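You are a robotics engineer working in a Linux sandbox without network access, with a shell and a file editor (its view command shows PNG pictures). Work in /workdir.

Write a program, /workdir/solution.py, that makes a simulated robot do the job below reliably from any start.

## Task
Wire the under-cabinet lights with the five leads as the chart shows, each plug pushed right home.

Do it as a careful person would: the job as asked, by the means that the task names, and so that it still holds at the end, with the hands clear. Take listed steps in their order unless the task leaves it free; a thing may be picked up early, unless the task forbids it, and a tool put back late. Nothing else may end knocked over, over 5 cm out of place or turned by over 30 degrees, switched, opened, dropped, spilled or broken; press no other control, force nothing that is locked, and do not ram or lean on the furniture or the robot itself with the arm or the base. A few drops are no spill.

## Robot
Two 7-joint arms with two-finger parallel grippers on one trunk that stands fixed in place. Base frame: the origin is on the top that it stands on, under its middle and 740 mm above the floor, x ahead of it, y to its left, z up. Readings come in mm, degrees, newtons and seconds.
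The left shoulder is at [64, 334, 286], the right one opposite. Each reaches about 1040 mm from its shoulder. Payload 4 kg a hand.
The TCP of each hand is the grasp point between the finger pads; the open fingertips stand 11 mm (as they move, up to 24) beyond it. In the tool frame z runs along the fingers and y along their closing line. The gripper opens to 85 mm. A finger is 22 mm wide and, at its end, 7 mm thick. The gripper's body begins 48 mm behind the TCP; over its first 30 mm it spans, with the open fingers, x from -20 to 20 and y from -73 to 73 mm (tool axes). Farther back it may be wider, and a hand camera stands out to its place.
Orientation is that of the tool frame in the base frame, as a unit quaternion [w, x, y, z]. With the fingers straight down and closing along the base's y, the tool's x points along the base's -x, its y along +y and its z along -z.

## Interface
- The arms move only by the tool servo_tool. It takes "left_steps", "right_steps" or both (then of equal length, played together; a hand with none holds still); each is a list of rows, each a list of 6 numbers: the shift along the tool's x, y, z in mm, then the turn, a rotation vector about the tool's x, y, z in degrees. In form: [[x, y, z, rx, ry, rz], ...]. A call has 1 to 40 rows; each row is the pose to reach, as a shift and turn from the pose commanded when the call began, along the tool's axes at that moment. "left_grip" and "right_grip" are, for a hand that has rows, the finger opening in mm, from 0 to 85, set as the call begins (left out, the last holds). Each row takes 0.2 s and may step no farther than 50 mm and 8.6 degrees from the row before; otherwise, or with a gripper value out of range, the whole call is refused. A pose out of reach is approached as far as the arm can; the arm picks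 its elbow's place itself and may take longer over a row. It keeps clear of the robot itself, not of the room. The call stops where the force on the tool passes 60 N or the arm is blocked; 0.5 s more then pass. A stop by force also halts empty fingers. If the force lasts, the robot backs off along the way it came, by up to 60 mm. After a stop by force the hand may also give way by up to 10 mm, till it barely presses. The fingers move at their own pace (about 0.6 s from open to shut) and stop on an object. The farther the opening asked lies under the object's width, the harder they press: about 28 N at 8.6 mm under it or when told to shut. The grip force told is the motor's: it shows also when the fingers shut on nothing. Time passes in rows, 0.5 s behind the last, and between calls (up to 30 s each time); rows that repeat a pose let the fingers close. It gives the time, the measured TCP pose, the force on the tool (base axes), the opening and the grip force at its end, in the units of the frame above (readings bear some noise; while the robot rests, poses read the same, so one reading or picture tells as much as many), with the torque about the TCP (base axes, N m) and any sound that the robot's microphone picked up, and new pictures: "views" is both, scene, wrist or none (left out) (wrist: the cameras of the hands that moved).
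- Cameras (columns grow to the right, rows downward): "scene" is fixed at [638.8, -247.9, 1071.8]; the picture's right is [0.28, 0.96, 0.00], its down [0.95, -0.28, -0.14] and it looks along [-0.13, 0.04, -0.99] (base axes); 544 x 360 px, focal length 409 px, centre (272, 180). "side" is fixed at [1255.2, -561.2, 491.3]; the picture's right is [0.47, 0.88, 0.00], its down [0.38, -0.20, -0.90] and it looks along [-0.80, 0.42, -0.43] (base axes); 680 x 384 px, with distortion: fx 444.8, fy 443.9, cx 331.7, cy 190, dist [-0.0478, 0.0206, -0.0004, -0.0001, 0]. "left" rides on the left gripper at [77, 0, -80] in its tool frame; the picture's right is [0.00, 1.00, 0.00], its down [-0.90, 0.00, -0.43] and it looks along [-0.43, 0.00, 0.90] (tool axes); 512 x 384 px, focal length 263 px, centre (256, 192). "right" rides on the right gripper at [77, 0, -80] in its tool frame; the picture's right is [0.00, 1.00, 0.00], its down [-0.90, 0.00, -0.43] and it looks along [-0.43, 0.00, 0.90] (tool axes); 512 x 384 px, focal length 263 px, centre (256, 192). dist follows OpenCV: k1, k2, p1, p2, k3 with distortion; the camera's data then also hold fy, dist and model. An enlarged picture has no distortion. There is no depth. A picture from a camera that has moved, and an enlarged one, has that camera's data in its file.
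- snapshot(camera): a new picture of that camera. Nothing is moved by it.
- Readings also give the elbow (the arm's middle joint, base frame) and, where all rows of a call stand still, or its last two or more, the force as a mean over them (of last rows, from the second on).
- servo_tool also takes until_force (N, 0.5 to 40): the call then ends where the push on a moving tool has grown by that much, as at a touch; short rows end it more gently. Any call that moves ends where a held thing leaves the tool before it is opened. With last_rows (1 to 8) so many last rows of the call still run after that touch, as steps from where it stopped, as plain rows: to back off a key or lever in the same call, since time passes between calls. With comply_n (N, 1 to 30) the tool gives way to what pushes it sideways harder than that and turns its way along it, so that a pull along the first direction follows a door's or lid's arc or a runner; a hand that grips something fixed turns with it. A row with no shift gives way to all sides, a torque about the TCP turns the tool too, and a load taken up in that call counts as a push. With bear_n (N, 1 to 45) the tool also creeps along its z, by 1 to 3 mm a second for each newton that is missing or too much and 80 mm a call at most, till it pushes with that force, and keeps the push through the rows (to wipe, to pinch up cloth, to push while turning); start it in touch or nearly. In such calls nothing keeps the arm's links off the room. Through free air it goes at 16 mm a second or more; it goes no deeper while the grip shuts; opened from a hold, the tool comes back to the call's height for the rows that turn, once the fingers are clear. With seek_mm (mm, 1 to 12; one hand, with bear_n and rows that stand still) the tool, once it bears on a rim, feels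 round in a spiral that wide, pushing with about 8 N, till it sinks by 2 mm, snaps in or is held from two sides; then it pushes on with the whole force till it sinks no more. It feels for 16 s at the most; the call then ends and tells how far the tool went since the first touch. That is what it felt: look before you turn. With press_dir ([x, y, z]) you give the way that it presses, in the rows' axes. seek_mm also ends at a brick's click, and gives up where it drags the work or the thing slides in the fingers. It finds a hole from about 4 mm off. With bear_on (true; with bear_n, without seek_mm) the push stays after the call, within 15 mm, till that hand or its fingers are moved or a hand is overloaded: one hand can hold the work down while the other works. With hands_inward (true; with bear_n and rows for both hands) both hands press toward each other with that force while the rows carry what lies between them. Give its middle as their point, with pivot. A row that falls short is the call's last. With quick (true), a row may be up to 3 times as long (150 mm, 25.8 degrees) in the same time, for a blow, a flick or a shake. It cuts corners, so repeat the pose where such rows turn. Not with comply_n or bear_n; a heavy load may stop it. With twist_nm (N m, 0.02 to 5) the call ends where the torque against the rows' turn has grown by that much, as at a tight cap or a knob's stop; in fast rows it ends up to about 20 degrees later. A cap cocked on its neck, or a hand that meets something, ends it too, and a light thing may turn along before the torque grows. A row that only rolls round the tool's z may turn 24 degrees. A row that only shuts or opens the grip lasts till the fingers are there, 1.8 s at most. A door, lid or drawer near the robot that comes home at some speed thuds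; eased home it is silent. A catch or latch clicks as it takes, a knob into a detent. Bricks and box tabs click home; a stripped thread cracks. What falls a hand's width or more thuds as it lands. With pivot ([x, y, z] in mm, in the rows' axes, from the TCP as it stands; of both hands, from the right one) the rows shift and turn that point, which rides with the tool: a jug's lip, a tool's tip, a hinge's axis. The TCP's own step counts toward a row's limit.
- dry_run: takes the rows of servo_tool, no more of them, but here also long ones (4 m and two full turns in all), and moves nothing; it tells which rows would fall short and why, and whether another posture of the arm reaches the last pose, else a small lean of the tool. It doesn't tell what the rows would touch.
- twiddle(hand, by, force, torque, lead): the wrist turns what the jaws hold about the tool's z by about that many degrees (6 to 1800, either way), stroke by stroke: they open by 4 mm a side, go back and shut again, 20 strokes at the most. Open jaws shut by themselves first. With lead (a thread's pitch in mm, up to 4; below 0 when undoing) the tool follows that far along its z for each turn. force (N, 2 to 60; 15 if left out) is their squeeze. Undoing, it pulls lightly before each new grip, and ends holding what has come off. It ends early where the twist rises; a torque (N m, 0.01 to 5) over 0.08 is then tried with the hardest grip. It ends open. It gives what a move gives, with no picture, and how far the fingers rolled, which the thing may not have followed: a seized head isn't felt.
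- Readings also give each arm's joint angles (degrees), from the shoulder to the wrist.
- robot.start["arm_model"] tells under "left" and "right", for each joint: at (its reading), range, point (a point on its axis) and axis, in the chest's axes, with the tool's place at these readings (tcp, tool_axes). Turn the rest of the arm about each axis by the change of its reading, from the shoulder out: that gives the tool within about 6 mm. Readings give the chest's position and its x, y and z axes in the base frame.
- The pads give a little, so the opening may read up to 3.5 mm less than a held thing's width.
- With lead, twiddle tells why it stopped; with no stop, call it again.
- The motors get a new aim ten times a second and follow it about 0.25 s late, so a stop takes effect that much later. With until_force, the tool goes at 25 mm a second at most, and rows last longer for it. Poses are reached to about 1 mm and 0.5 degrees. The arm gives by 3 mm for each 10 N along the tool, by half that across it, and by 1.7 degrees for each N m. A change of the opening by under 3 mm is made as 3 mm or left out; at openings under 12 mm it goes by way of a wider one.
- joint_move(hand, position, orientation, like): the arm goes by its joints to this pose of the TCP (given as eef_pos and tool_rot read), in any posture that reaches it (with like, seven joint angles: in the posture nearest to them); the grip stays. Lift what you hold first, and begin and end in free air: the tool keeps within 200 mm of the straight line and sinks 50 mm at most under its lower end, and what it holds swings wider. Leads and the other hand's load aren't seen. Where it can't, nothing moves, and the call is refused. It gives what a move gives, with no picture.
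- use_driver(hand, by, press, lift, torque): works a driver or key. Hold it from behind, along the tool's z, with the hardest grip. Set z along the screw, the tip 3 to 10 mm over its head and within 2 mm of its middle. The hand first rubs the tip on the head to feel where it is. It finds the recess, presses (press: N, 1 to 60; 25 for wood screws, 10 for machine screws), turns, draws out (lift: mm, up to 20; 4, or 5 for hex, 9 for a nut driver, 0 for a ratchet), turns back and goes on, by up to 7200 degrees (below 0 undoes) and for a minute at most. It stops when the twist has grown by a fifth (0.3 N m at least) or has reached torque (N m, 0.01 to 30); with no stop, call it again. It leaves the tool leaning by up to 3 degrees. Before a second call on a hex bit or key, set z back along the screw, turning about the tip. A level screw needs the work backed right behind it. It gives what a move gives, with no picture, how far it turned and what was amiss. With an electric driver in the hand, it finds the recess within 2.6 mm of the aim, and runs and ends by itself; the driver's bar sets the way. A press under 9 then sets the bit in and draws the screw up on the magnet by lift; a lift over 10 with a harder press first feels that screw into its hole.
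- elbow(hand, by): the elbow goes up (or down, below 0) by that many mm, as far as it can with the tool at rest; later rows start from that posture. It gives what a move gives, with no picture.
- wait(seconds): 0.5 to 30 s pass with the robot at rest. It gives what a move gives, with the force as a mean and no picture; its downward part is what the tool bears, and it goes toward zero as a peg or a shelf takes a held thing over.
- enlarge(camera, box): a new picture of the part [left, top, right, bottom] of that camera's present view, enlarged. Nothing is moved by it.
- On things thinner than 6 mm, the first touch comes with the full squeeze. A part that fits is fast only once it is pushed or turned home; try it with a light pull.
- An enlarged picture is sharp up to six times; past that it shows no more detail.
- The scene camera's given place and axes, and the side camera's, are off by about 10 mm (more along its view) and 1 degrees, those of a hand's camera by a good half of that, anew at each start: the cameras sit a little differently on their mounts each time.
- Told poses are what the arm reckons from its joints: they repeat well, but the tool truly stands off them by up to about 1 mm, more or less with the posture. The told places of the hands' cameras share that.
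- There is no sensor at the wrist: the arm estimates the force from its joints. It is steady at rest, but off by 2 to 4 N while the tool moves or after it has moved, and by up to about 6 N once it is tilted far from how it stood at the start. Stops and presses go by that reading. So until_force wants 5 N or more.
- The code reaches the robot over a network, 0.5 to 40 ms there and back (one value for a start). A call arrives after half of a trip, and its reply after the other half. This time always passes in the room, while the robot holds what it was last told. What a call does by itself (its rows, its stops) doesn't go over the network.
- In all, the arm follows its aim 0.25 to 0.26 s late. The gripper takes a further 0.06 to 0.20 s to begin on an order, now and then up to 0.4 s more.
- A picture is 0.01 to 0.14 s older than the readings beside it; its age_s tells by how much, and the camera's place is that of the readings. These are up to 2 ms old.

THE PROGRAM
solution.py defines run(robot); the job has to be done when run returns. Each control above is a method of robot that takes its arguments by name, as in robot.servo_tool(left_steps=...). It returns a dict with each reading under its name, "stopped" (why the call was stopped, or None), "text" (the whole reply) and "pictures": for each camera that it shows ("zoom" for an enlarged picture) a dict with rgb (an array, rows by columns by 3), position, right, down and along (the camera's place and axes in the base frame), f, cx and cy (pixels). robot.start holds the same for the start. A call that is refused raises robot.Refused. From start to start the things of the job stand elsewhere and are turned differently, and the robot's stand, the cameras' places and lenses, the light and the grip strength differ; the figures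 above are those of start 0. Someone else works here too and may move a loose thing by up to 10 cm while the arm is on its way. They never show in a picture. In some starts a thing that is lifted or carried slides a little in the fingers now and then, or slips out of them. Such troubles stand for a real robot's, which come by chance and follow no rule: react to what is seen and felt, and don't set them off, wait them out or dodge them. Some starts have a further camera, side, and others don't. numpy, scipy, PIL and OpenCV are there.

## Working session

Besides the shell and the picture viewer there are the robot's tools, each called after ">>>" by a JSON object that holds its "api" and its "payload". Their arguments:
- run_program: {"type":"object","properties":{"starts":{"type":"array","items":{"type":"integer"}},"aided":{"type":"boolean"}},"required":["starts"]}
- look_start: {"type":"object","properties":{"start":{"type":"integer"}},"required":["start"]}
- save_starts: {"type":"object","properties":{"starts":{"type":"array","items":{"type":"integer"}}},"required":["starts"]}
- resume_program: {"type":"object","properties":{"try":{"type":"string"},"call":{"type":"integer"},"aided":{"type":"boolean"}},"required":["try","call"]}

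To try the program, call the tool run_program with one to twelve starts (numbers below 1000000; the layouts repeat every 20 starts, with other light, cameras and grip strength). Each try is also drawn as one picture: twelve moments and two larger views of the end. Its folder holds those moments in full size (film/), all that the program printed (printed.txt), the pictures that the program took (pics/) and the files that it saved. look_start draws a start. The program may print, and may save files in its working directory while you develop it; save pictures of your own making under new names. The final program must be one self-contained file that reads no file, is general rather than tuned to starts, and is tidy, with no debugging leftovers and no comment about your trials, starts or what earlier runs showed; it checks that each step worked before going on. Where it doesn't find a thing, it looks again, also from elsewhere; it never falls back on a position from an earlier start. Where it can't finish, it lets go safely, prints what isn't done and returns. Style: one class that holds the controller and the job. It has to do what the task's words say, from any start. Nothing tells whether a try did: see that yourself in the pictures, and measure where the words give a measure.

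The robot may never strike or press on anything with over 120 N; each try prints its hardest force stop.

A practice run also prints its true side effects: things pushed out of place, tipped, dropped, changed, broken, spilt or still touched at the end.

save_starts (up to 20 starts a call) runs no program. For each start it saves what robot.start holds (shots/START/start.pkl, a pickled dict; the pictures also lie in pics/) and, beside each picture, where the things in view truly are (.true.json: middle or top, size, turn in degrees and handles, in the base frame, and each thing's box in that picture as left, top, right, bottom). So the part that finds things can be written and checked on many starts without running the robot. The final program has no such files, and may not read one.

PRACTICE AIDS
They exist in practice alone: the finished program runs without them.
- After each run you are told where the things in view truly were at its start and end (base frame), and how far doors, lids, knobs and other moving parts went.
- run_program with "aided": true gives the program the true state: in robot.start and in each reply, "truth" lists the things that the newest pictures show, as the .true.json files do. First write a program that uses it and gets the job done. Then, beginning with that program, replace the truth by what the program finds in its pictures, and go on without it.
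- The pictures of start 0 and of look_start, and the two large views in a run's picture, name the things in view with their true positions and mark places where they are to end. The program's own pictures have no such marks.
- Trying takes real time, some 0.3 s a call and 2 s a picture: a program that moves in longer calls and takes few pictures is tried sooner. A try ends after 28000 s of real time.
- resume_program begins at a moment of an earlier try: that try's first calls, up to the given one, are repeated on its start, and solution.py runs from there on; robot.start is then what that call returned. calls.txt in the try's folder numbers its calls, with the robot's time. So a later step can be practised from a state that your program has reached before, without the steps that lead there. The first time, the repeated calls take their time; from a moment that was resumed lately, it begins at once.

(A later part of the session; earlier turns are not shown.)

View /workdir/v/sc0.png

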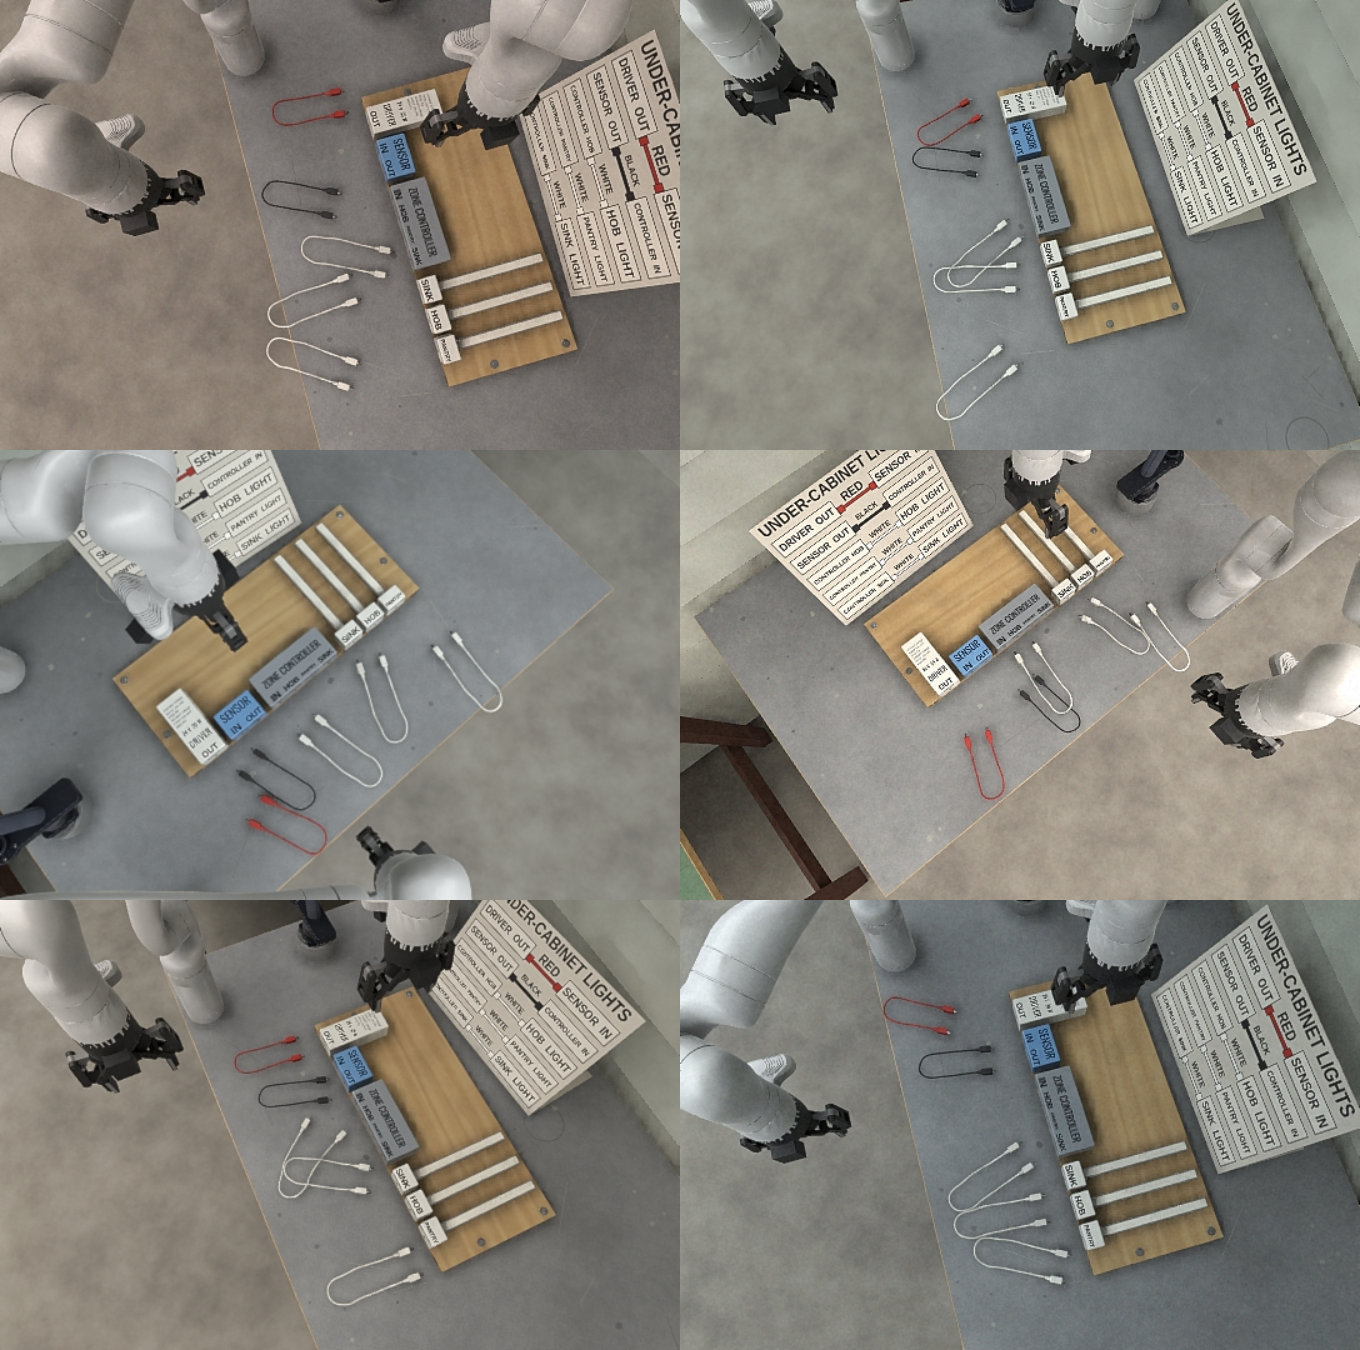

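View /workdir/v/sc1.png

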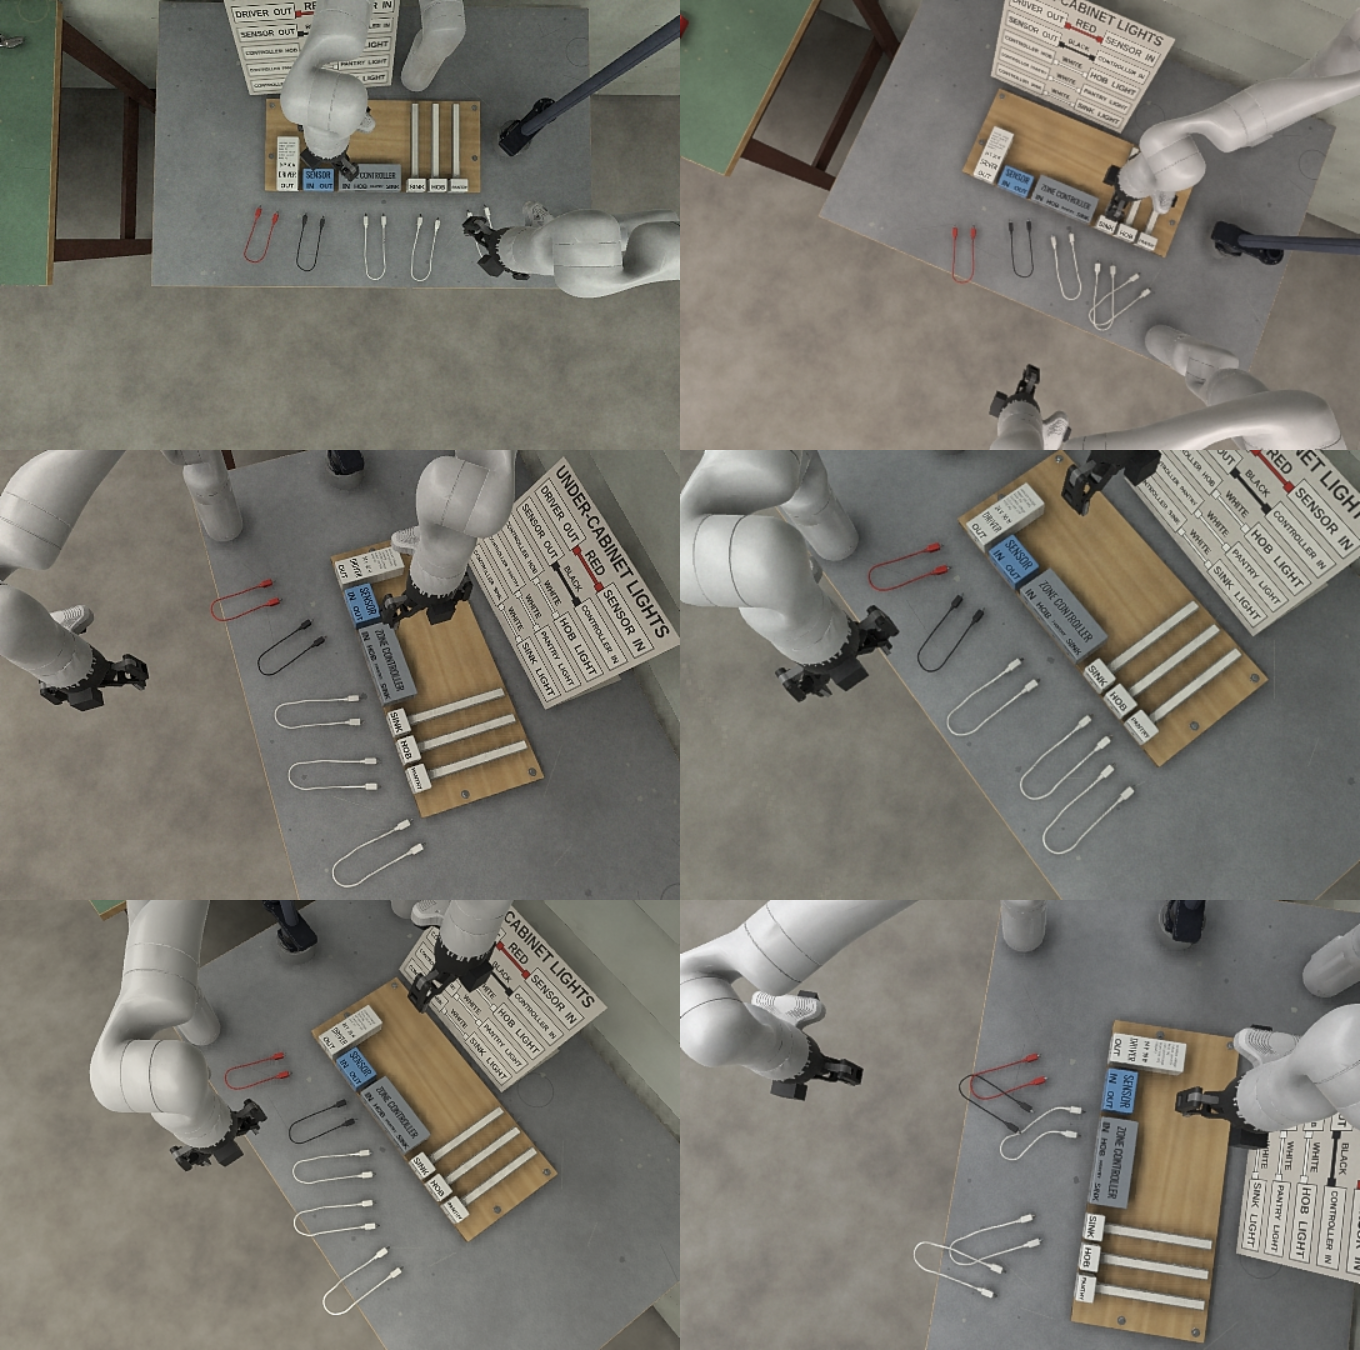

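View /workdir/v/sc2.png

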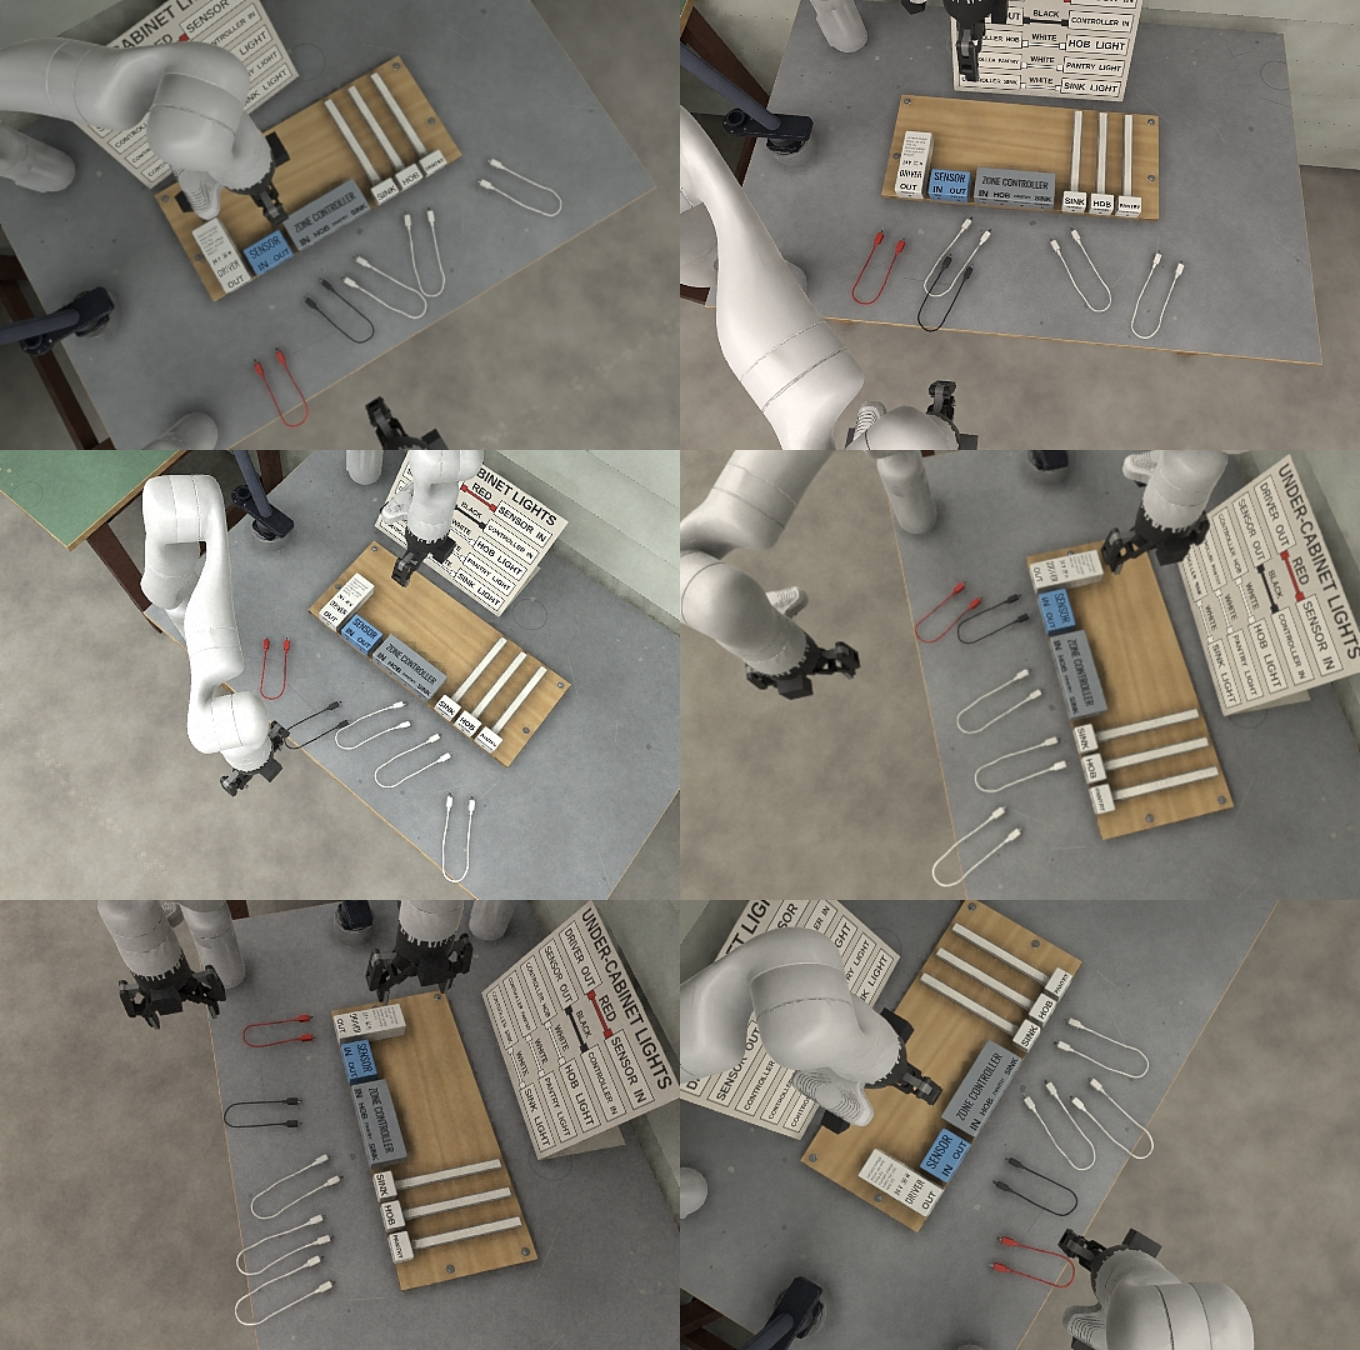

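View /workdir/v/sd0.png

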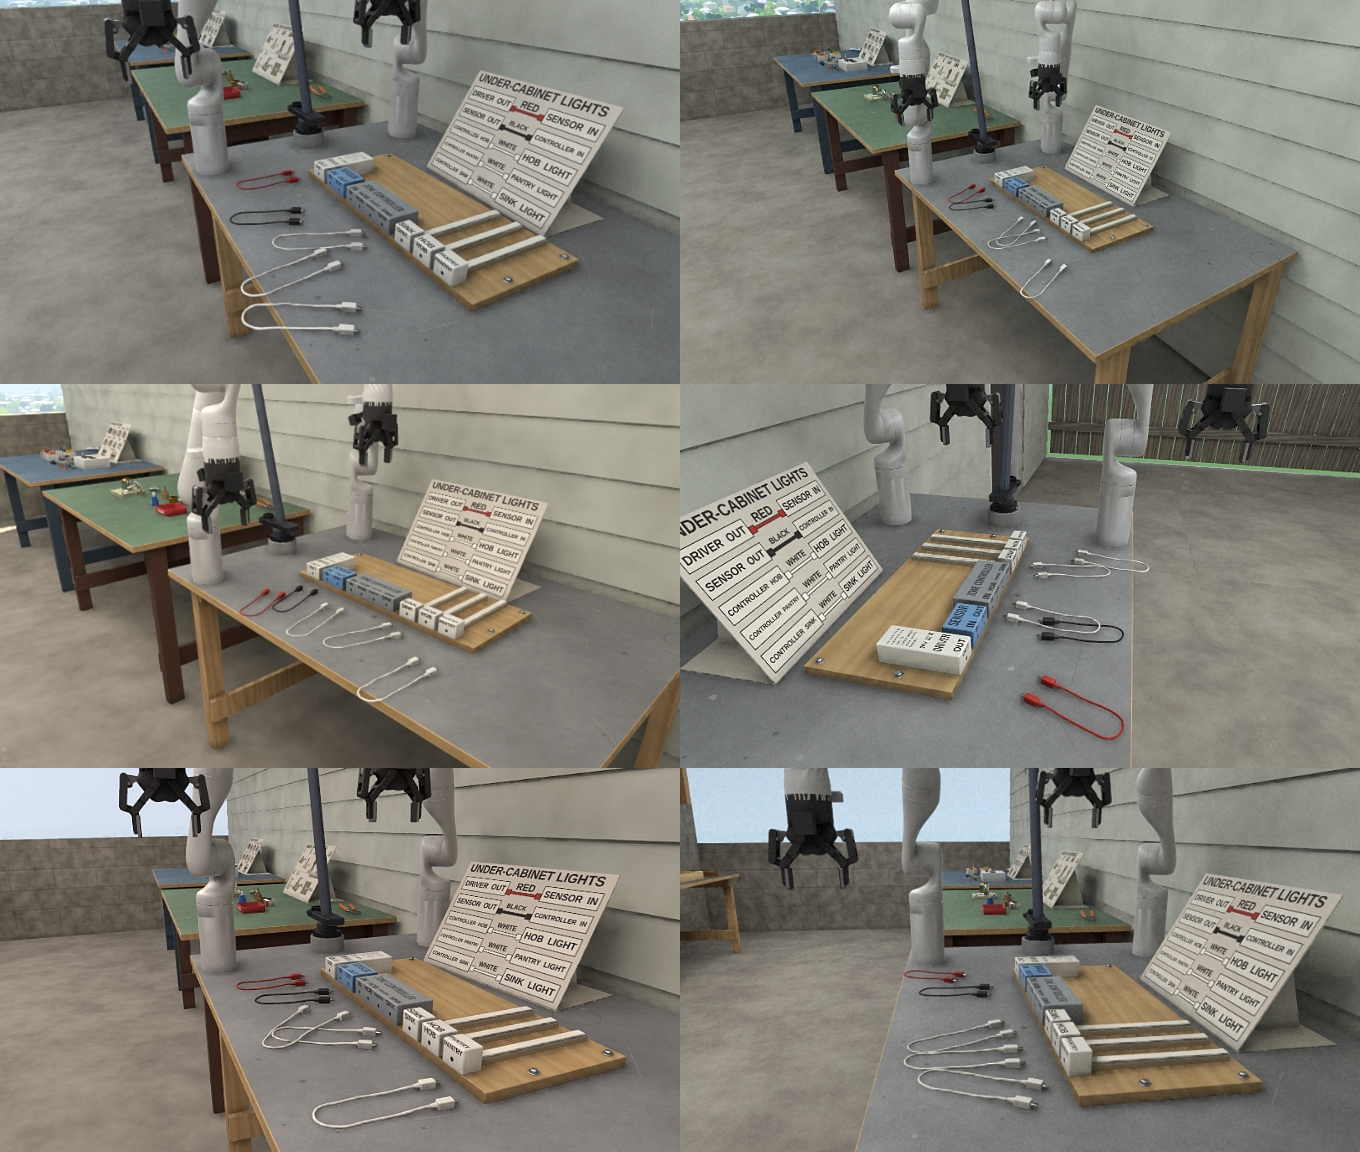

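```bash
cd /workdir; python3 -c "
import json,pickle,numpy as np
for i in range(20):
    s=pickle.load(open(f'shots/{i}/start.pkl','rb'))
    th={}
    for c in s['pictures']:
        for t in json.load(open(f'shots/{i}/pics/000_{c}.true.json'))['things']:
            th[(t['name'],tuple(t['centre']))]=t
    print('==',i,list(s['pictures']),'L',s['left_eef_pos'],s['left_tool_rot'],'R',s['right_eef_pos'],s['right_tool_rot'],'chest',s['chest position'], 'scene',s['pictures']['scene']['position'],s['pictures']['scene']['f'],s['pictures']['left']['f'],s['pictures']['right']['f'])
    print('   ',[(k[0][0],[int(x) for x in k[1]],t.get('yaw')) for k,t in th.items() if 'lead' not in k[0]])
    print('   ',set(k[0] for k in th))
"
```

```text
== 0 ['scene', 'right', 'left', 'side'] L [459.2, -26.7, 377.9] [0.0, 0.001, 1.0, 0.0] R [437.1, -478.1, 347.6] [0.0, 0.0, 1.0, 0.0] chest [-0.1, 0.1, 285.8] scene [ 638.8 -247.9 1071.8] 408.8 262.6 262.6
    [('r', [199, -158, 7], -6.0), ('r', [251, -163, 7], -6.0), ('b', [412, -224, 7], -27.0), ('b', [458, -248, 7], -27.0), ('w', [562, -152, 7], -28.0), ('w', [608, -177, 7], -28.0), ('w', [595, -252, 7], 3.0), ('w', [647, -249, 7], 3.0), ('w', [760, -281, 7], -34.0), ('w', [803, -310, 7], -34.0), ('w', [555, 297, 133], -3.0)]
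    {'black lead', 'white lead', 'black plug', 'wiring chart', 'white plug', 'red lead', 'red plug'}
== 1 ['scene', 'right', 'left', 'side'] L [460.1, -1.9, 362.2] [0.0, 0.0, 1.0, 0.0] R [400.7, -469.4, 369.1] [0.001, 0.001, 1.0, 0.0] chest [0.1, -0.0, 285.8] scene [ 859.3 -245.4 1059.9] 382.1 262.6 262.6
    [('r', [237, -193, 7], 19.0), ('r', [287, -176, 7], 19.0), ('b', [377, -198, 7], -23.0), ('b', [425, -219, 7], -23.0), ('w', [566, -180, 7], 25.0), ('w', [613, -157, 7], 25.0), ('w', [663, -182, 7], -12.0), ('w', [714, -197, 7], -14.0), ('w', [833, -259, 7], 24.0), ('w', [881, -237, 7], 24.0), ('w', [488, 330, 133], -1.0)]
    {'black lead', 'white lead', 'black plug', 'wiring chart', 'white plug', 'red lead', 'red plug'}
== 2 ['scene', 'right', 'left', 'side'] L [459.2, -23.1, 378.2] [0.0, 0.0, 1.0, 0.0] R [426.2, -459.8, 278.7] [0.0, 0.0, 1.0, 0.001] chest [-0.0, 0.1, 285.8] scene [ 433.4 -317.4 1080.2] 413.7 262.6 262.6
    [('r', [272, -263, 7], 23.0), ('r', [320, -242, 7], 23.0), ('b', [316, -175, 7], 17.0), ('b', [366, -160, 7], 17.0), ('w', [456, -199, 7], 12.0), ('w', [507, -189, 7], 12.0), ('w', [642, -159, 7], -23.0), ('w', [690, -179, 7], -23.0), ('w', [794, -239, 7], -5.0), ('w', [846, -243, 7], -5.0), ('w', [563, 298, 133], -4.0)]
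    {'black lead', 'white lead', 'black plug', 'wiring chart', 'white plug', 'red lead', 'red plug'}
== 3 ['scene', 'right', 'left', 'side'] L [377.2, 500.8, 327.5] [0.0, 0.0, 1.0, 0.0] R [375.3, 18.7, 326.7] [0.0, -0.001, 1.0, 0.0] chest [-0.0, 0.1, 285.7] scene [ 678.7  350.  1061.5] 346.5 262.6 262.6
    [('r', [745, 232, 7], 158.0), ('r', [697, 252, 7], 158.0), ('b', [569, 230, 7], -173.0), ('b', [518, 223, 7], -172.0), ('w', [523, 150, 7], 173.0), ('w', [471, 157, 7], 173.0), ('w', [327, 177, 7], -157.0), ('w', [279, 157, 7], -157.0), ('w', [232, 254, 7], 175.0), ('w', [180, 259, 7], 175.0)]
    {'black lead', 'white lead', 'black plug', 'white plug', 'red lead', 'red plug'}
== 4 ['scene', 'right', 'left', 'side'] L [458.2, -37.5, 378.1] [0.0, 0.0, 1.0, 0.0] R [406.7, -451.8, 354.9] [0.0, -0.001, 1.0, -0.001] chest [0.0, -0.0, 285.9] scene [ 841.4 -316.5 1008.7] 381.9 262.6 262.6
    [('r', [237, -174, 7], -8.0), ('r', [289, -180, 7], -8.0), ('b', [366, -151, 7], -19.0), ('b', [416, -168, 7], -19.0), ('w', [452, -227, 7], 37.0), ('w', [512, -166, 7], 23.0), ('w', [598, -152, 7], -35.0), ('w', [642, -181, 7], -31.0), ('w', [793, -157, 7], -6.0), ('w', [845, -162, 7], -6.0)]
    {'black lead', 'white lead', 'black plug', 'white plug', 'red lead', 'red plug'}
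== 5 ['scene', 'right', 'left', 'side'] L [459.6, -24.4, 378.0] [0.0, -0.001, 1.0, 0.0] R [518.6, -502.9, 270.9] [0.001, 0.0, 1.0, 0.0] chest [-0.1, 0.1, 285.7] scene [ 759.5 -234.8 1050.4] 415.0 262.6 262.6
    [('r', [231, -247, 7], -30.0), ('r', [276, -273, 7], -30.0), ('b', [343, -192, 7], -11.0), ('b', [394, -202, 7], -11.0), ('w', [571, -192, 7], 19.0), ('w', [620, -175, 7], 19.0), ('w', [682, -176, 7], -5.0), ('w', [734, -180, 7], -5.0), ('w', [803, -157, 7], -28.0), ('w', [848, -181, 7], -28.0), ('w', [528, 296, 133], 0.0)]
    {'black lead', 'white lead', 'black plug', 'wiring chart', 'white plug', 'red lead', 'red plug'}
== 6 ['scene', 'right', 'left', 'side'] L [368.9, 72.1, 352.9] [0.0, 0.0, 1.0, 0.0] R [463.3, -285.0, 346.9] [0.001, 0.001, 1.0, -0.001] chest [0.1, -0.0, 285.8] scene [ 574.2 -148.2 1097. ] 304.5 262.6 262.6
    [('r', [680, -366, 7], 118.0), ('r', [656, -320, 7], 118.0), ('b', [598, -256, 7], 125.0), ('b', [568, -213, 7], 125.0), ('w', [472, -129, 7], 136.0), ('w', [435, -92, 7], 136.0), ('w', [361, -17, 7], 125.0), ('w', [331, 26, 7], 125.0), ('w', [245, 78, 7], 152.0), ('w', [199, 102, 7], 152.0), ('w', [233, -572, 133], 140.0)]
    {'black lead', 'white lead', 'black plug', 'wiring chart', 'white plug', 'red lead', 'red plug'}
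== 7 ['scene', 'right', 'left', 'side'] L [411.5, 535.1, 289.3] [0.0, 0.0, 1.0, 0.0] R [373.0, 49.6, 248.1] [0.0, 0.001, 1.0, 0.0] chest [-0.0, 0.1, 285.8] scene [ 526.7  286.7 1114.8] 314.7 262.6 262.6
    [('r', [718, 277, 7], -158.0), ('r', [670, 257, 7], -158.0), ('b', [578, 200, 7], -153.0), ('b', [531, 176, 7], -153.0), ('w', [449, 189, 7], -148.0), ('w', [405, 161, 7], -148.0), ('w', [305, 209, 7], -161.0), ('w', [262, 199, 7], -158.0), ('w', [198, 194, 7], 148.0), ('w', [153, 222, 7], 152.0), ('w', [598, -283, 133], 179.0)]
    {'black lead', 'white lead', 'black plug', 'wiring chart', 'white plug', 'red lead', 'red plug'}
== 8 ['scene', 'right', 'left', 'side'] L [541.6, -41.8, 288.1] [-0.001, 0.001, 1.0, -0.001] R [512.0, -568.8, 269.6] [0.001, 0.0, 1.0, -0.001] chest [-0.0, 0.1, 285.8] scene [ 840.8 -273.  1049.1] 397.9 262.6 262.6
    [('r', [249, -271, 7], 3.0), ('r', [301, -268, 7], 3.0), ('b', [378, -212, 7], 19.0), ('b', [427, -196, 7], 19.0), ('w', [579, -163, 7], -14.0), ('w', [629, -176, 7], -14.0), ('w', [719, -170, 7], -17.0), ('w', [769, -186, 7], -17.0), ('w', [861, -146, 7], 10.0), ('w', [912, -138, 7], 10.0), ('w', [511, 313, 133], 4.0)]
    {'black lead', 'white lead', 'black plug', 'wiring chart', 'white plug', 'red lead', 'red plug'}
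== 9 ['scene', 'right', 'left', 'side'] L [459.8, -4.9, 378.1] [0.0, 0.0, 1.0, -0.001] R [452.9, -418.4, 355.8] [0.001, 0.0, 1.0, 0.0] chest [-0.1, 0.1, 285.8] scene [ 732.6 -356.1 1056.6] 461.7 262.6 262.6
    [('r', [199, -181, 7], -18.0), ('r', [249, -197, 7], -18.0), ('b', [323, -212, 7], 17.0), ('b', [372, -196, 7], 17.0), ('w', [495, -198, 7], 0.0), ('w', [547, -199, 7], 0.0), ('w', [663, -161, 7], 3.0), ('w', [715, -158, 7], 3.0), ('w', [759, -186, 7], 5.0), ('w', [811, -182, 7], 5.0), ('w', [525, 311, 133], -3.0)]
    {'black lead', 'white lead', 'black plug', 'wiring chart', 'white plug', 'red lead', 'red plug'}
== 10 ['scene', 'right', 'left', 'side'] L [458.3, 34.0, 378.0] [0.0, 0.0, 1.0, 0.0] R [461.4, -400.9, 333.1] [0.001, -0.001, 1.0, -0.001] chest [-0.1, -0.0, 285.7] scene [ 705.4 -334.1 1063.3] 356.3 262.6 262.6
    [('r', [237, -211, 7], -19.0), ('r', [287, -227, 7], -19.0), ('b', [429, -153, 7], -12.0), ('b', [480, -164, 7], -12.0), ('w', [561, -179, 7], -29.0), ('w', [607, -204, 7], -29.0), ('w', [661, -242, 7], -28.0), ('w', [707, -266, 7], -28.0), ('w', [769, -278, 7], 0.0), ('w', [821, -279, 7], 0.0), ('w', [420, 283, 133], 0.0)]
    {'black lead', 'white lead', 'black plug', 'wiring chart', 'white plug', 'red lead', 'red plug'}
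== 11 ['scene', 'right', 'left', 'side'] L [459.2, 9.0, 377.1] [0.0, 0.003, 1.0, 0.002] R [480.2, -582.4, 298.1] [0.0, 0.0, 1.0, 0.0] chest [-0.1, 0.1, 285.7] scene [ 589.9 -256.4 1110.3] 420.0 262.6 262.6
    [('r', [337, -268, 7], 27.0), ('r', [383, -245, 7], 27.0), ('b', [443, -264, 7], -23.0), ('b', [491, -286, 7], -24.0), ('w', [434, -160, 7], -2.0), ('w', [486, -162, 7], -2.0), ('w', [673, -228, 7], 26.0), ('w', [720, -205, 7], 26.0), ('w', [782, -272, 7], -12.0), ('w', [833, -283, 7], -12.0), ('w', [465, 306, 133], 0.0)]
    {'black lead', 'white lead', 'black plug', 'wiring chart', 'white plug', 'red lead', 'red plug'}
== 12 ['scene', 'right', 'left', 'side'] L [458.2, -27.8, 377.9] [-0.002, -0.001, 1.0, -0.002] R [443.3, -444.0, 366.7] [0.0, 0.002, 1.0, 0.0] chest [0.1, 0.1, 285.7] scene [ 490.4 -230.9 1096.8] 397.0 262.6 262.6
    [('r', [243, -279, 7], -3.0), ('r', [295, -282, 7], -3.0), ('b', [407, -216, 7], 18.0), ('b', [456, -200, 7], 18.0), ('w', [503, -220, 7], 29.0), ('w', [548, -195, 7], 29.0), ('w', [681, -169, 7], -21.0), ('w', [729, -188, 7], -21.0), ('w', [871, -189, 7], 32.0), ('w', [916, -161, 7], 32.0), ('w', [421, 307, 133], 8.0)]
    {'black lead', 'white lead', 'black plug', 'wiring chart', 'white plug', 'red lead', 'red plug'}
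== 13 ['scene', 'right', 'left', 'side'] L [459.8, 12.2, 378.7] [0.001, 0.0, 1.0, -0.001] R [480.2, -568.2, 304.9] [0.0, 0.0, 1.0, 0.0] chest [-0.1, -0.1, 285.7] scene [ 564.9 -515.2 1023.4] 377.4 262.6 262.6
    [('r', [242, -207, 7], -15.0), ('r', [292, -221, 7], -15.0), ('b', [399, -248, 7], -21.0), ('b', [448, -266, 7], -20.0), ('w', [431, -156, 7], -29.0), ('w', [476, -182, 7], -29.0), ('w', [632, -188, 7], 32.0), ('w', [676, -160, 7], 32.0), ('w', [857, -198, 7], -21.0), ('w', [905, -216, 7], -21.0), ('w', [563, 295, 133], 1.0)]
    {'black lead', 'white lead', 'black plug', 'wiring chart', 'white plug', 'red lead', 'red plug'}
== 14 ['scene', 'right', 'left', 'side'] L [459.6, -12.7, 378.5] [0.0, 0.0, 1.0, 0.0] R [479.6, -496.4, 325.5] [0.0, 0.0, 1.0, 0.0] chest [-0.1, 0.2, 285.5] scene [ 719.3 -548.4 1383.6] 461.4 262.6 262.6
    [('r', [210, -246, 7], 37.0), ('r', [252, -215, 7], 37.0), ('b', [448, -259, 7], -23.0), ('b', [496, -278, 7], -23.0), ('w', [568, -155, 7], -34.0), ('w', [611, -184, 7], -34.0), ('w', [686, -163, 7], -23.0), ('w', [734, -183, 7], -23.0), ('w', [804, -261, 7], 31.0), ('w', [848, -234, 7], 31.0), ('w', [409, 299, 133], -1.0)]
    {'black lead', 'white lead', 'black plug', 'wiring chart', 'white plug', 'red lead', 'red plug'}
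== 15 ['scene', 'right', 'left', 'side'] L [459.3, 17.7, 360.0] [0.0, 0.0, 1.0, 0.0] R [508.4, -510.2, 299.8] [0.0, 0.001, 1.0, 0.0] chest [-0.1, 0.1, 285.8] scene [ 790.4 -256.  1064.3] 414.5 262.6 262.6
    [('r', [266, -272, 7], 31.0), ('r', [311, -245, 7], 31.0), ('b', [319, -160, 7], 12.0), ('b', [370, -149, 7], 12.0), ('w', [496, -181, 7], 18.0), ('w', [545, -165, 7], 18.0), ('w', [649, -157, 7], 6.0), ('w', [701, -152, 7], 6.0), ('w', [762, -294, 7], 24.0), ('w', [810, -273, 7], 24.0), ('w', [476, 315, 133], -3.0)]
    {'black lead', 'white lead', 'black plug', 'wiring chart', 'white plug', 'red lead', 'red plug'}
== 16 ['scene', 'right', 'left', 'side'] L [459.2, -22.5, 378.2] [0.0, 0.0, 1.0, 0.0] R [392.4, -375.6, 326.2] [0.0, 0.001, 1.0, 0.0] chest [0.0, 0.1, 285.7] scene [ 890.4 -224.8 1029.6] 414.1 262.6 262.6
    [('r', [230, -172, 7], -4.0), ('r', [282, -176, 7], -4.0), ('b', [430, -236, 7], -11.0), ('b', [481, -246, 7], -11.0), ('w', [574, -201, 7], 16.0), ('w', [624, -187, 7], 14.0), ('w', [694, -237, 7], 11.0), ('w', [735, -230, 7], 6.0), ('w', [771, -258, 7], 13.0), ('w', [822, -246, 7], 13.0)]
    {'black lead', 'white lead', 'black plug', 'white plug', 'red lead', 'red plug'}
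== 17 ['scene', 'right', 'left', 'side'] L [459.7, -6.3, 362.4] [0.0, 0.0, 1.0, 0.0] R [391.5, -376.5, 349.1] [0.0, 0.0, 1.0, 0.0] chest [-0.1, 0.1, 285.9] scene [ 442.3 -223.9 1073. ] 431.8 262.6 262.6
    [('r', [254, -279, 7], 14.0), ('r', [305, -267, 7], 14.0), ('b', [391, -203, 7], 4.0), ('b', [443, -200, 7], 4.0), ('w', [560, -164, 7], -25.0), ('w', [607, -186, 7], -25.0), ('w', [609, -246, 7], -13.0), ('w', [659, -258, 7], -13.0), ('w', [693, -164, 7], 7.0), ('w', [745, -158, 7], 7.0), ('w', [465, 298, 133], 4.0)]
    {'black lead', 'white lead', 'black plug', 'wiring chart', 'white plug', 'red lead', 'red plug'}
== 18 ['scene', 'right', 'left', 'side'] L [423.1, 542.3, 315.0] [-0.001, 0.0, 1.0, 0.0] R [376.0, 7.4, 347.3] [0.0, 0.0, 1.0, 0.0] chest [-0.1, 0.3, 286.0] scene [ 692.5  323.1 1084. ] 355.3 262.6 262.6
    [('r', [783, 251, 7], 172.0), ('r', [732, 258, 7], 172.0), ('b', [577, 233, 7], -150.0), ('b', [532, 207, 7], -150.0), ('w', [452, 191, 7], -175.0), ('w', [401, 186, 7], -175.0), ('w', [287, 156, 7], 168.0), ('w', [236, 166, 7], 168.0), ('w', [176, 226, 7], 172.0), ('w', [124, 234, 7], 172.0)]
    {'black lead', 'white lead', 'black plug', 'white plug', 'red lead', 'red plug'}
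== 19 ['scene', 'right', 'left', 'side'] L [459.1, -27.4, 377.7] [0.0, 0.0, 1.0, 0.0] R [414.1, -420.1, 277.4] [0.0, 0.0, 1.0, 0.0] chest [0.1, 0.1, 286.0] scene [ 681.5 -251.5 1081.8] 370.9 262.6 262.6
    [('r', [235, -286, 7], 23.0), ('r', [283, -266, 7], 23.0), ('b', [418, -192, 7], -29.0), ('b', [463, -217, 7], -29.0), ('w', [547, -226, 7], 36.0), ('w', [590, -196, 7], 35.0), ('w', [691, -160, 7], -15.0), ('w', [742, -172, 7], -14.0), ('w', [837, -259, 7], -10.0), ('w', [888, -267, 7], -10.0), ('w', [473, 316, 133], 4.0)]
    {'black lead', 'white lead', 'black plug', 'wiring chart', 'white plug', 'red lead', 'red plug'}
```

>>> {"api": "look_start", "payload": {"start": 3}}

```text
time: 0.0
left_eef_pos: [377.2, 500.8, 327.5]
left_tool_rot: [0.0, 0.0, 1.0, 0.0]
left_wrist_force: [0.0, 0.0, 0.0]
left_wrist_torque: [0.0, 0.0, 0.0]
left_gripper_width: 85.1
left_finger_force: 0.0
left_joint angles: [-4.6, 7.2, 27.5, 95.7, -3.4, 77.9, -147.3]
left_elbow: [114.9, 341.0, 703.3]
right_eef_pos: [375.3, 18.7, 326.7]
right_tool_rot: [0.0, -0.001, 1.0, 0.0]
right_wrist_force: [0.0, 0.0, 0.0]
right_wrist_torque: [0.0, 0.0, 0.0]
right_gripper_width: 85.1
right_finger_force: 0.1
right_joint angles: [47.1, 22.2, -1.0, 75.0, 0.4, 82.8, 132.0]
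right_elbow: [172.0, -218.1, 675.9]
chest position: [-0.0, 0.1, 285.7]
chest axes: [[1.0, -0.0004, 0.0], [0.0004, 1.0, 0.0], [0.0, 0.0, 1.0]]
pictures: runs/002_start3/pics/000_scene.png, runs/002_start3/pics/000_right.png, runs/002_start3/pics/000_left.png, runs/002_start3/pics/000_side.png
```

View /workdir/v/sd1.png

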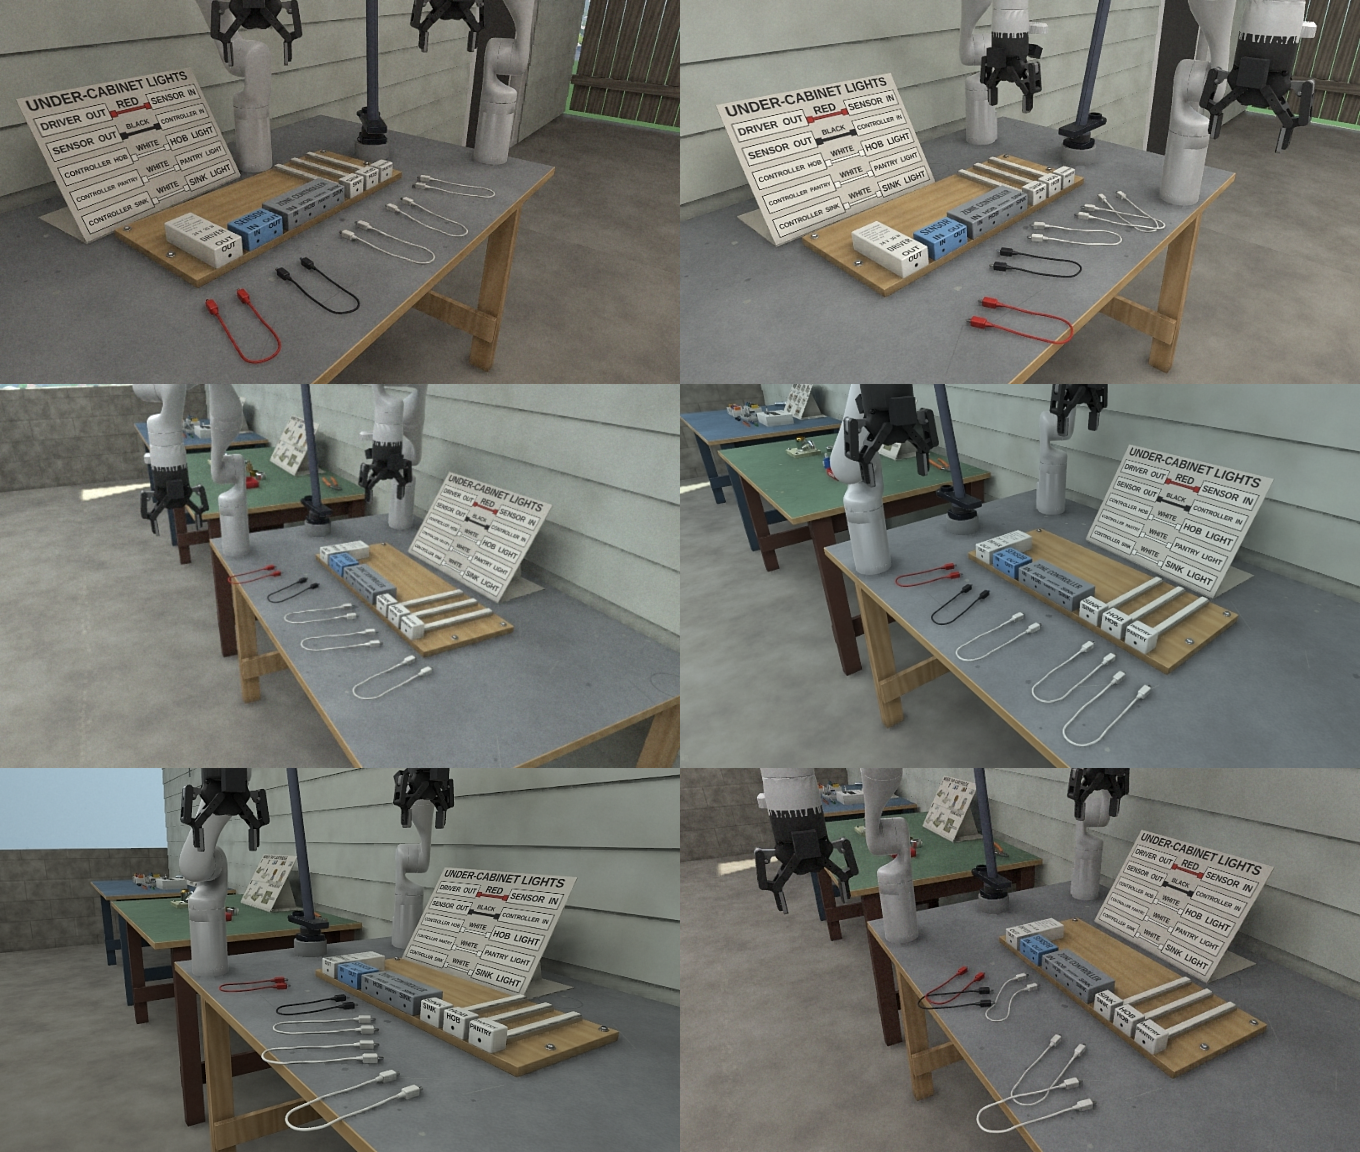

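```bash
cd /workdir; python3 -c "
import pickle,numpy as np
s=pickle.load(open('shots/3/start.pkl','rb'))
for i in range(20):
    s=pickle.load(open(f'shots/{i}/start.pkl','rb'))
    for c in ('left','right'):
        p=s['pictures'][c]
        print(i,c,np.round(p['position']-np.array(s[c+'_eef_pos']),1),p['right'],p['along'],p['f'],p['cx'],p['cy'],p['rgb'].shape,s[c+'_joint angles'])
" | head -30
```

```text
0 left [-78.1  -0.2  81.3] [1.1e-03 1.0e+00 4.0e-04] [ 4.302e-01 -1.000e-04 -9.028e-01] 262.6 256.0 192.0 (384, 512, 3) [42.7, 32.1, 2.3, 49.6, -1.2, 98.3, 139.2]
0 right [-78.2   0.   80.1] [-7.e-04  1.e+00 -5.e-04] [ 4.302e-01 -2.000e-04 -9.027e-01] 262.6 256.0 192.0 (384, 512, 3) [18.2, 16.5, 54.3, 85.7, -13.4, 84.7, -143.8]
1 left [-78.1  -0.6  81.4] [-9.0e-04  1.0e+00  1.5e-03] [ 0.4311  0.0017 -0.9024] 262.6 256.0 192.0 (384, 512, 3) [33.9, 29.9, -11.2, 56.9, 5.6, 93.6, 136.6]
1 right [-78.2   0.5  79.8] [1.2e-03 1.0e+00 9.0e-04] [ 4.319e-01  3.000e-04 -9.020e-01] 262.6 256.0 192.0 (384, 512, 3) [23.0, 9.3, 54.9, 88.4, -7.7, 86.1, -148.1]
2 left [-78.   -0.3  81.3] [ 2.8e-03  1.0e+00 -9.0e-04] [ 0.4319 -0.0021 -0.902 ] 262.6 256.0 192.0 (384, 512, 3) [42.4, 31.7, 2.2, 50.2, -1.2, 98.1, 139.4]
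2 right [-78.1   0.   79.9] [1.8e-03 1.0e+00 5.0e-04] [ 4.323e-01 -3.000e-04 -9.017e-01] 262.6 256.0 192.0 (384, 512, 3) [24.6, 17.9, 58.8, 98.7, -16.1, 72.5, -142.1]
3 left [-78.   -0.3  81.4] [0.e+00 1.e+00 3.e-04] [ 4.314e-01  2.000e-04 -9.022e-01] 262.6 256.0 192.0 (384, 512, 3) [-4.6, 7.2, 27.5, 95.7, -3.4, 77.9, -147.3]
3 right [-77.6   0.3  80. ] [-1.4e-03  1.0e+00  8.0e-04] [ 0.4312  0.0013 -0.9023] 262.6 256.0 192.0 (384, 512, 3) [47.1, 22.2, -1.0, 75.0, 0.4, 82.8, 132.0]
4 left [-78.1  -0.4  81.2] [-3.8e-03  1.0e+00 -3.0e-04] [ 0.4311  0.0013 -0.9024] 262.6 256.0 192.0 (384, 512, 3) [43.7, 33.3, 2.7, 47.5, -1.5, 99.2, 138.3]
4 right [-78.1   0.2  80.2] [-0.0041  1.     -0.0016] [ 4.314e-01  3.000e-04 -9.022e-01] 262.6 256.0 192.0 (384, 512, 3) [31.9, 10.9, 63.1, 91.0, -9.7, 84.0, -148.2]
5 left [-78.1  -0.3  81.4] [-1.8e-03  1.0e+00  2.0e-04] [ 0.4307  0.001  -0.9026] 262.6 256.0 192.0 (384, 512, 3) [36.3, 32.6, -11.7, 49.5, 6.4, 98.4, 134.7]
5 right [-78.2   0.2  80. ] [-6.e-04  1.e+00  5.e-04] [ 4.312e-01  8.000e-04 -9.023e-01] 262.6 256.0 192.0 (384, 512, 3) [7.9, 31.1, 48.4, 80.2, -23.2, 78.9, -139.3]
6 left [-77.7  -0.1  81.3] [-6.e-04  1.e+00  1.e-03] [ 0.43    0.0011 -0.9028] 262.6 256.0 192.0 (384, 512, 3) [30.4, 12.9, -12.0, 83.6, 2.7, 83.8, 137.6]
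6 right [-78.    0.7  80.1] [2.1e-03 1.0e+00 4.0e-04] [ 4.315e-01 -5.000e-04 -9.021e-01] 262.6 256.0 192.0 (384, 512, 3) [-39.7, 28.3, -74.4, 82.8, 27.3, 89.0, 146.6]
7 left [-78.    0.   81.6] [ 1.5e-03  1.0e+00 -1.0e-04] [ 4.305e-01 -8.000e-04 -9.026e-01] 262.6 256.0 192.0 (384, 512, 3) [-8.8, 15.3, 28.4, 93.5, -7.5, 73.1, -141.5]
7 right [-77.9   0.6  80.1] [0.0017 1.     0.    ] [ 4.307e-01 -7.000e-04 -9.026e-01] 262.6 256.0 192.0 (384, 512, 3) [50.8, 27.5, 0.6, 81.3, -0.3, 71.2, 129.9]
8 left [-78.    0.1  81.5] [ 0.0016  1.     -0.002 ] [ 0.4278 -0.0026 -0.9039] 262.6 256.0 192.0 (384, 512, 3) [34.1, 44.8, -9.5, 43.4, 6.6, 92.2, 139.4]
8 right [-78.3   0.4  79.8] [-3.0e-04  1.0e+00 -2.1e-03] [ 0.4315 -0.0018 -0.9021] 262.6 256.0 192.0 (384, 512, 3) [-6.9, 31.6, 36.5, 75.5, -18.5, 78.6, -137.1]
9 left [-78.    0.   81.3] [-7.0e-04  1.0e+00 -2.1e-03] [ 0.4303 -0.0017 -0.9026] 262.6 256.0 192.0 (384, 512, 3) [34.2, 30.4, -11.6, 53.2, 5.8, 96.8, 136.5]
9 right [-78.    0.3  80.1] [-2.e-03  1.e+00 -9.e-04] [ 4.312e-01  1.000e-04 -9.022e-01] 262.6 256.0 192.0 (384, 512, 3) [39.3, 24.1, 79.2, 85.1, -23.7, 90.0, -141.0]
10 left [-77.9  -0.4  81.2] [4.e-04 1.e+00 6.e-04] [ 4.291e-01  4.000e-04 -9.032e-01] 262.6 256.0 192.0 (384, 512, 3) [34.3, 25.9, -3.9, 60.0, 1.7, 94.2, 142.3]
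10 right [-78.1   0.3  79.9] [-5.e-04  1.e+00 -9.e-04] [ 4.304e-01 -6.000e-04 -9.027e-01] 262.6 256.0 192.0 (384, 512, 3) [40.2, 24.3, 75.5, 87.9, -23.5, 86.0, -144.2]
11 left [-78.   -0.1  81.7] [0.0076 1.     0.0037] [ 0.431  -0.     -0.9023] 262.6 256.0 192.0 (384, 512, 3) [32.3, 29.1, -12.8, 55.7, 6.4, 95.9, 137.4]
11 right [-78.1   0.1  80.3] [1.3e-03 1.0e+00 3.0e-04] [ 4.302e-01 -2.000e-04 -9.027e-01] 262.6 256.0 192.0 (384, 512, 3) [-9.4, 27.6, 36.0, 76.1, -16.0, 81.3, -135.3]
12 left [-77.9  -0.1  81.8] [ 2.0e-04  1.0e+00 -4.2e-03] [ 0.4266 -0.004  -0.9044] 262.6 256.0 192.0 (384, 512, 3) [35.9, 32.9, -13.2, 49.1, 6.9, 98.5, 134.0]
12 right [-76.5   0.6  77. ] [ 4.2e-03  1.0e+00 -9.0e-04] [ 0.4294 -0.0026 -0.9031] 262.6 256.0 192.0 (384, 512, 3) [28.8, 17.2, 63.1, 83.6, -15.2, 88.5, -146.6]
13 left [-78.1  -0.2  81. ] [-6.0e-04  1.0e+00 -1.5e-03] [ 0.4308 -0.001  -0.9024] 262.6 256.0 192.0 (384, 512, 3) [36.1, 28.1, -4.3, 56.3, 2.0, 95.5, 140.3]
13 right [-78.2   0.2  79.9] [-3.e-04  1.e+00 -5.e-04] [ 4.301e-01 -4.000e-04 -9.028e-01] 262.6 256.0 192.0 (384, 512, 3) [-5.9, 26.8, 39.0, 76.8, -16.7, 82.0, -136.0]
14 left [-78.1  -0.4  81.2] [-1.e-03  1.e+00  3.e-04] [ 4.302e-01  7.000e-04 -9.027e-01] 262.6 256.0 192.0 (384, 512, 3) [35.1, 31.3, -11.6, 51.7, 6.1, 97.5, 135.7]
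14 right [-78.    0.3  79.9] [-5.e-04  1.e+00 -4.e-04] [ 4.302e-01 -1.000e-04 -9.028e-01] 262.6 256.0 192.0 (384, 512, 3) [7.3, 22.5, 44.3, 80.4, -15.6, 83.3, -143.5]
```

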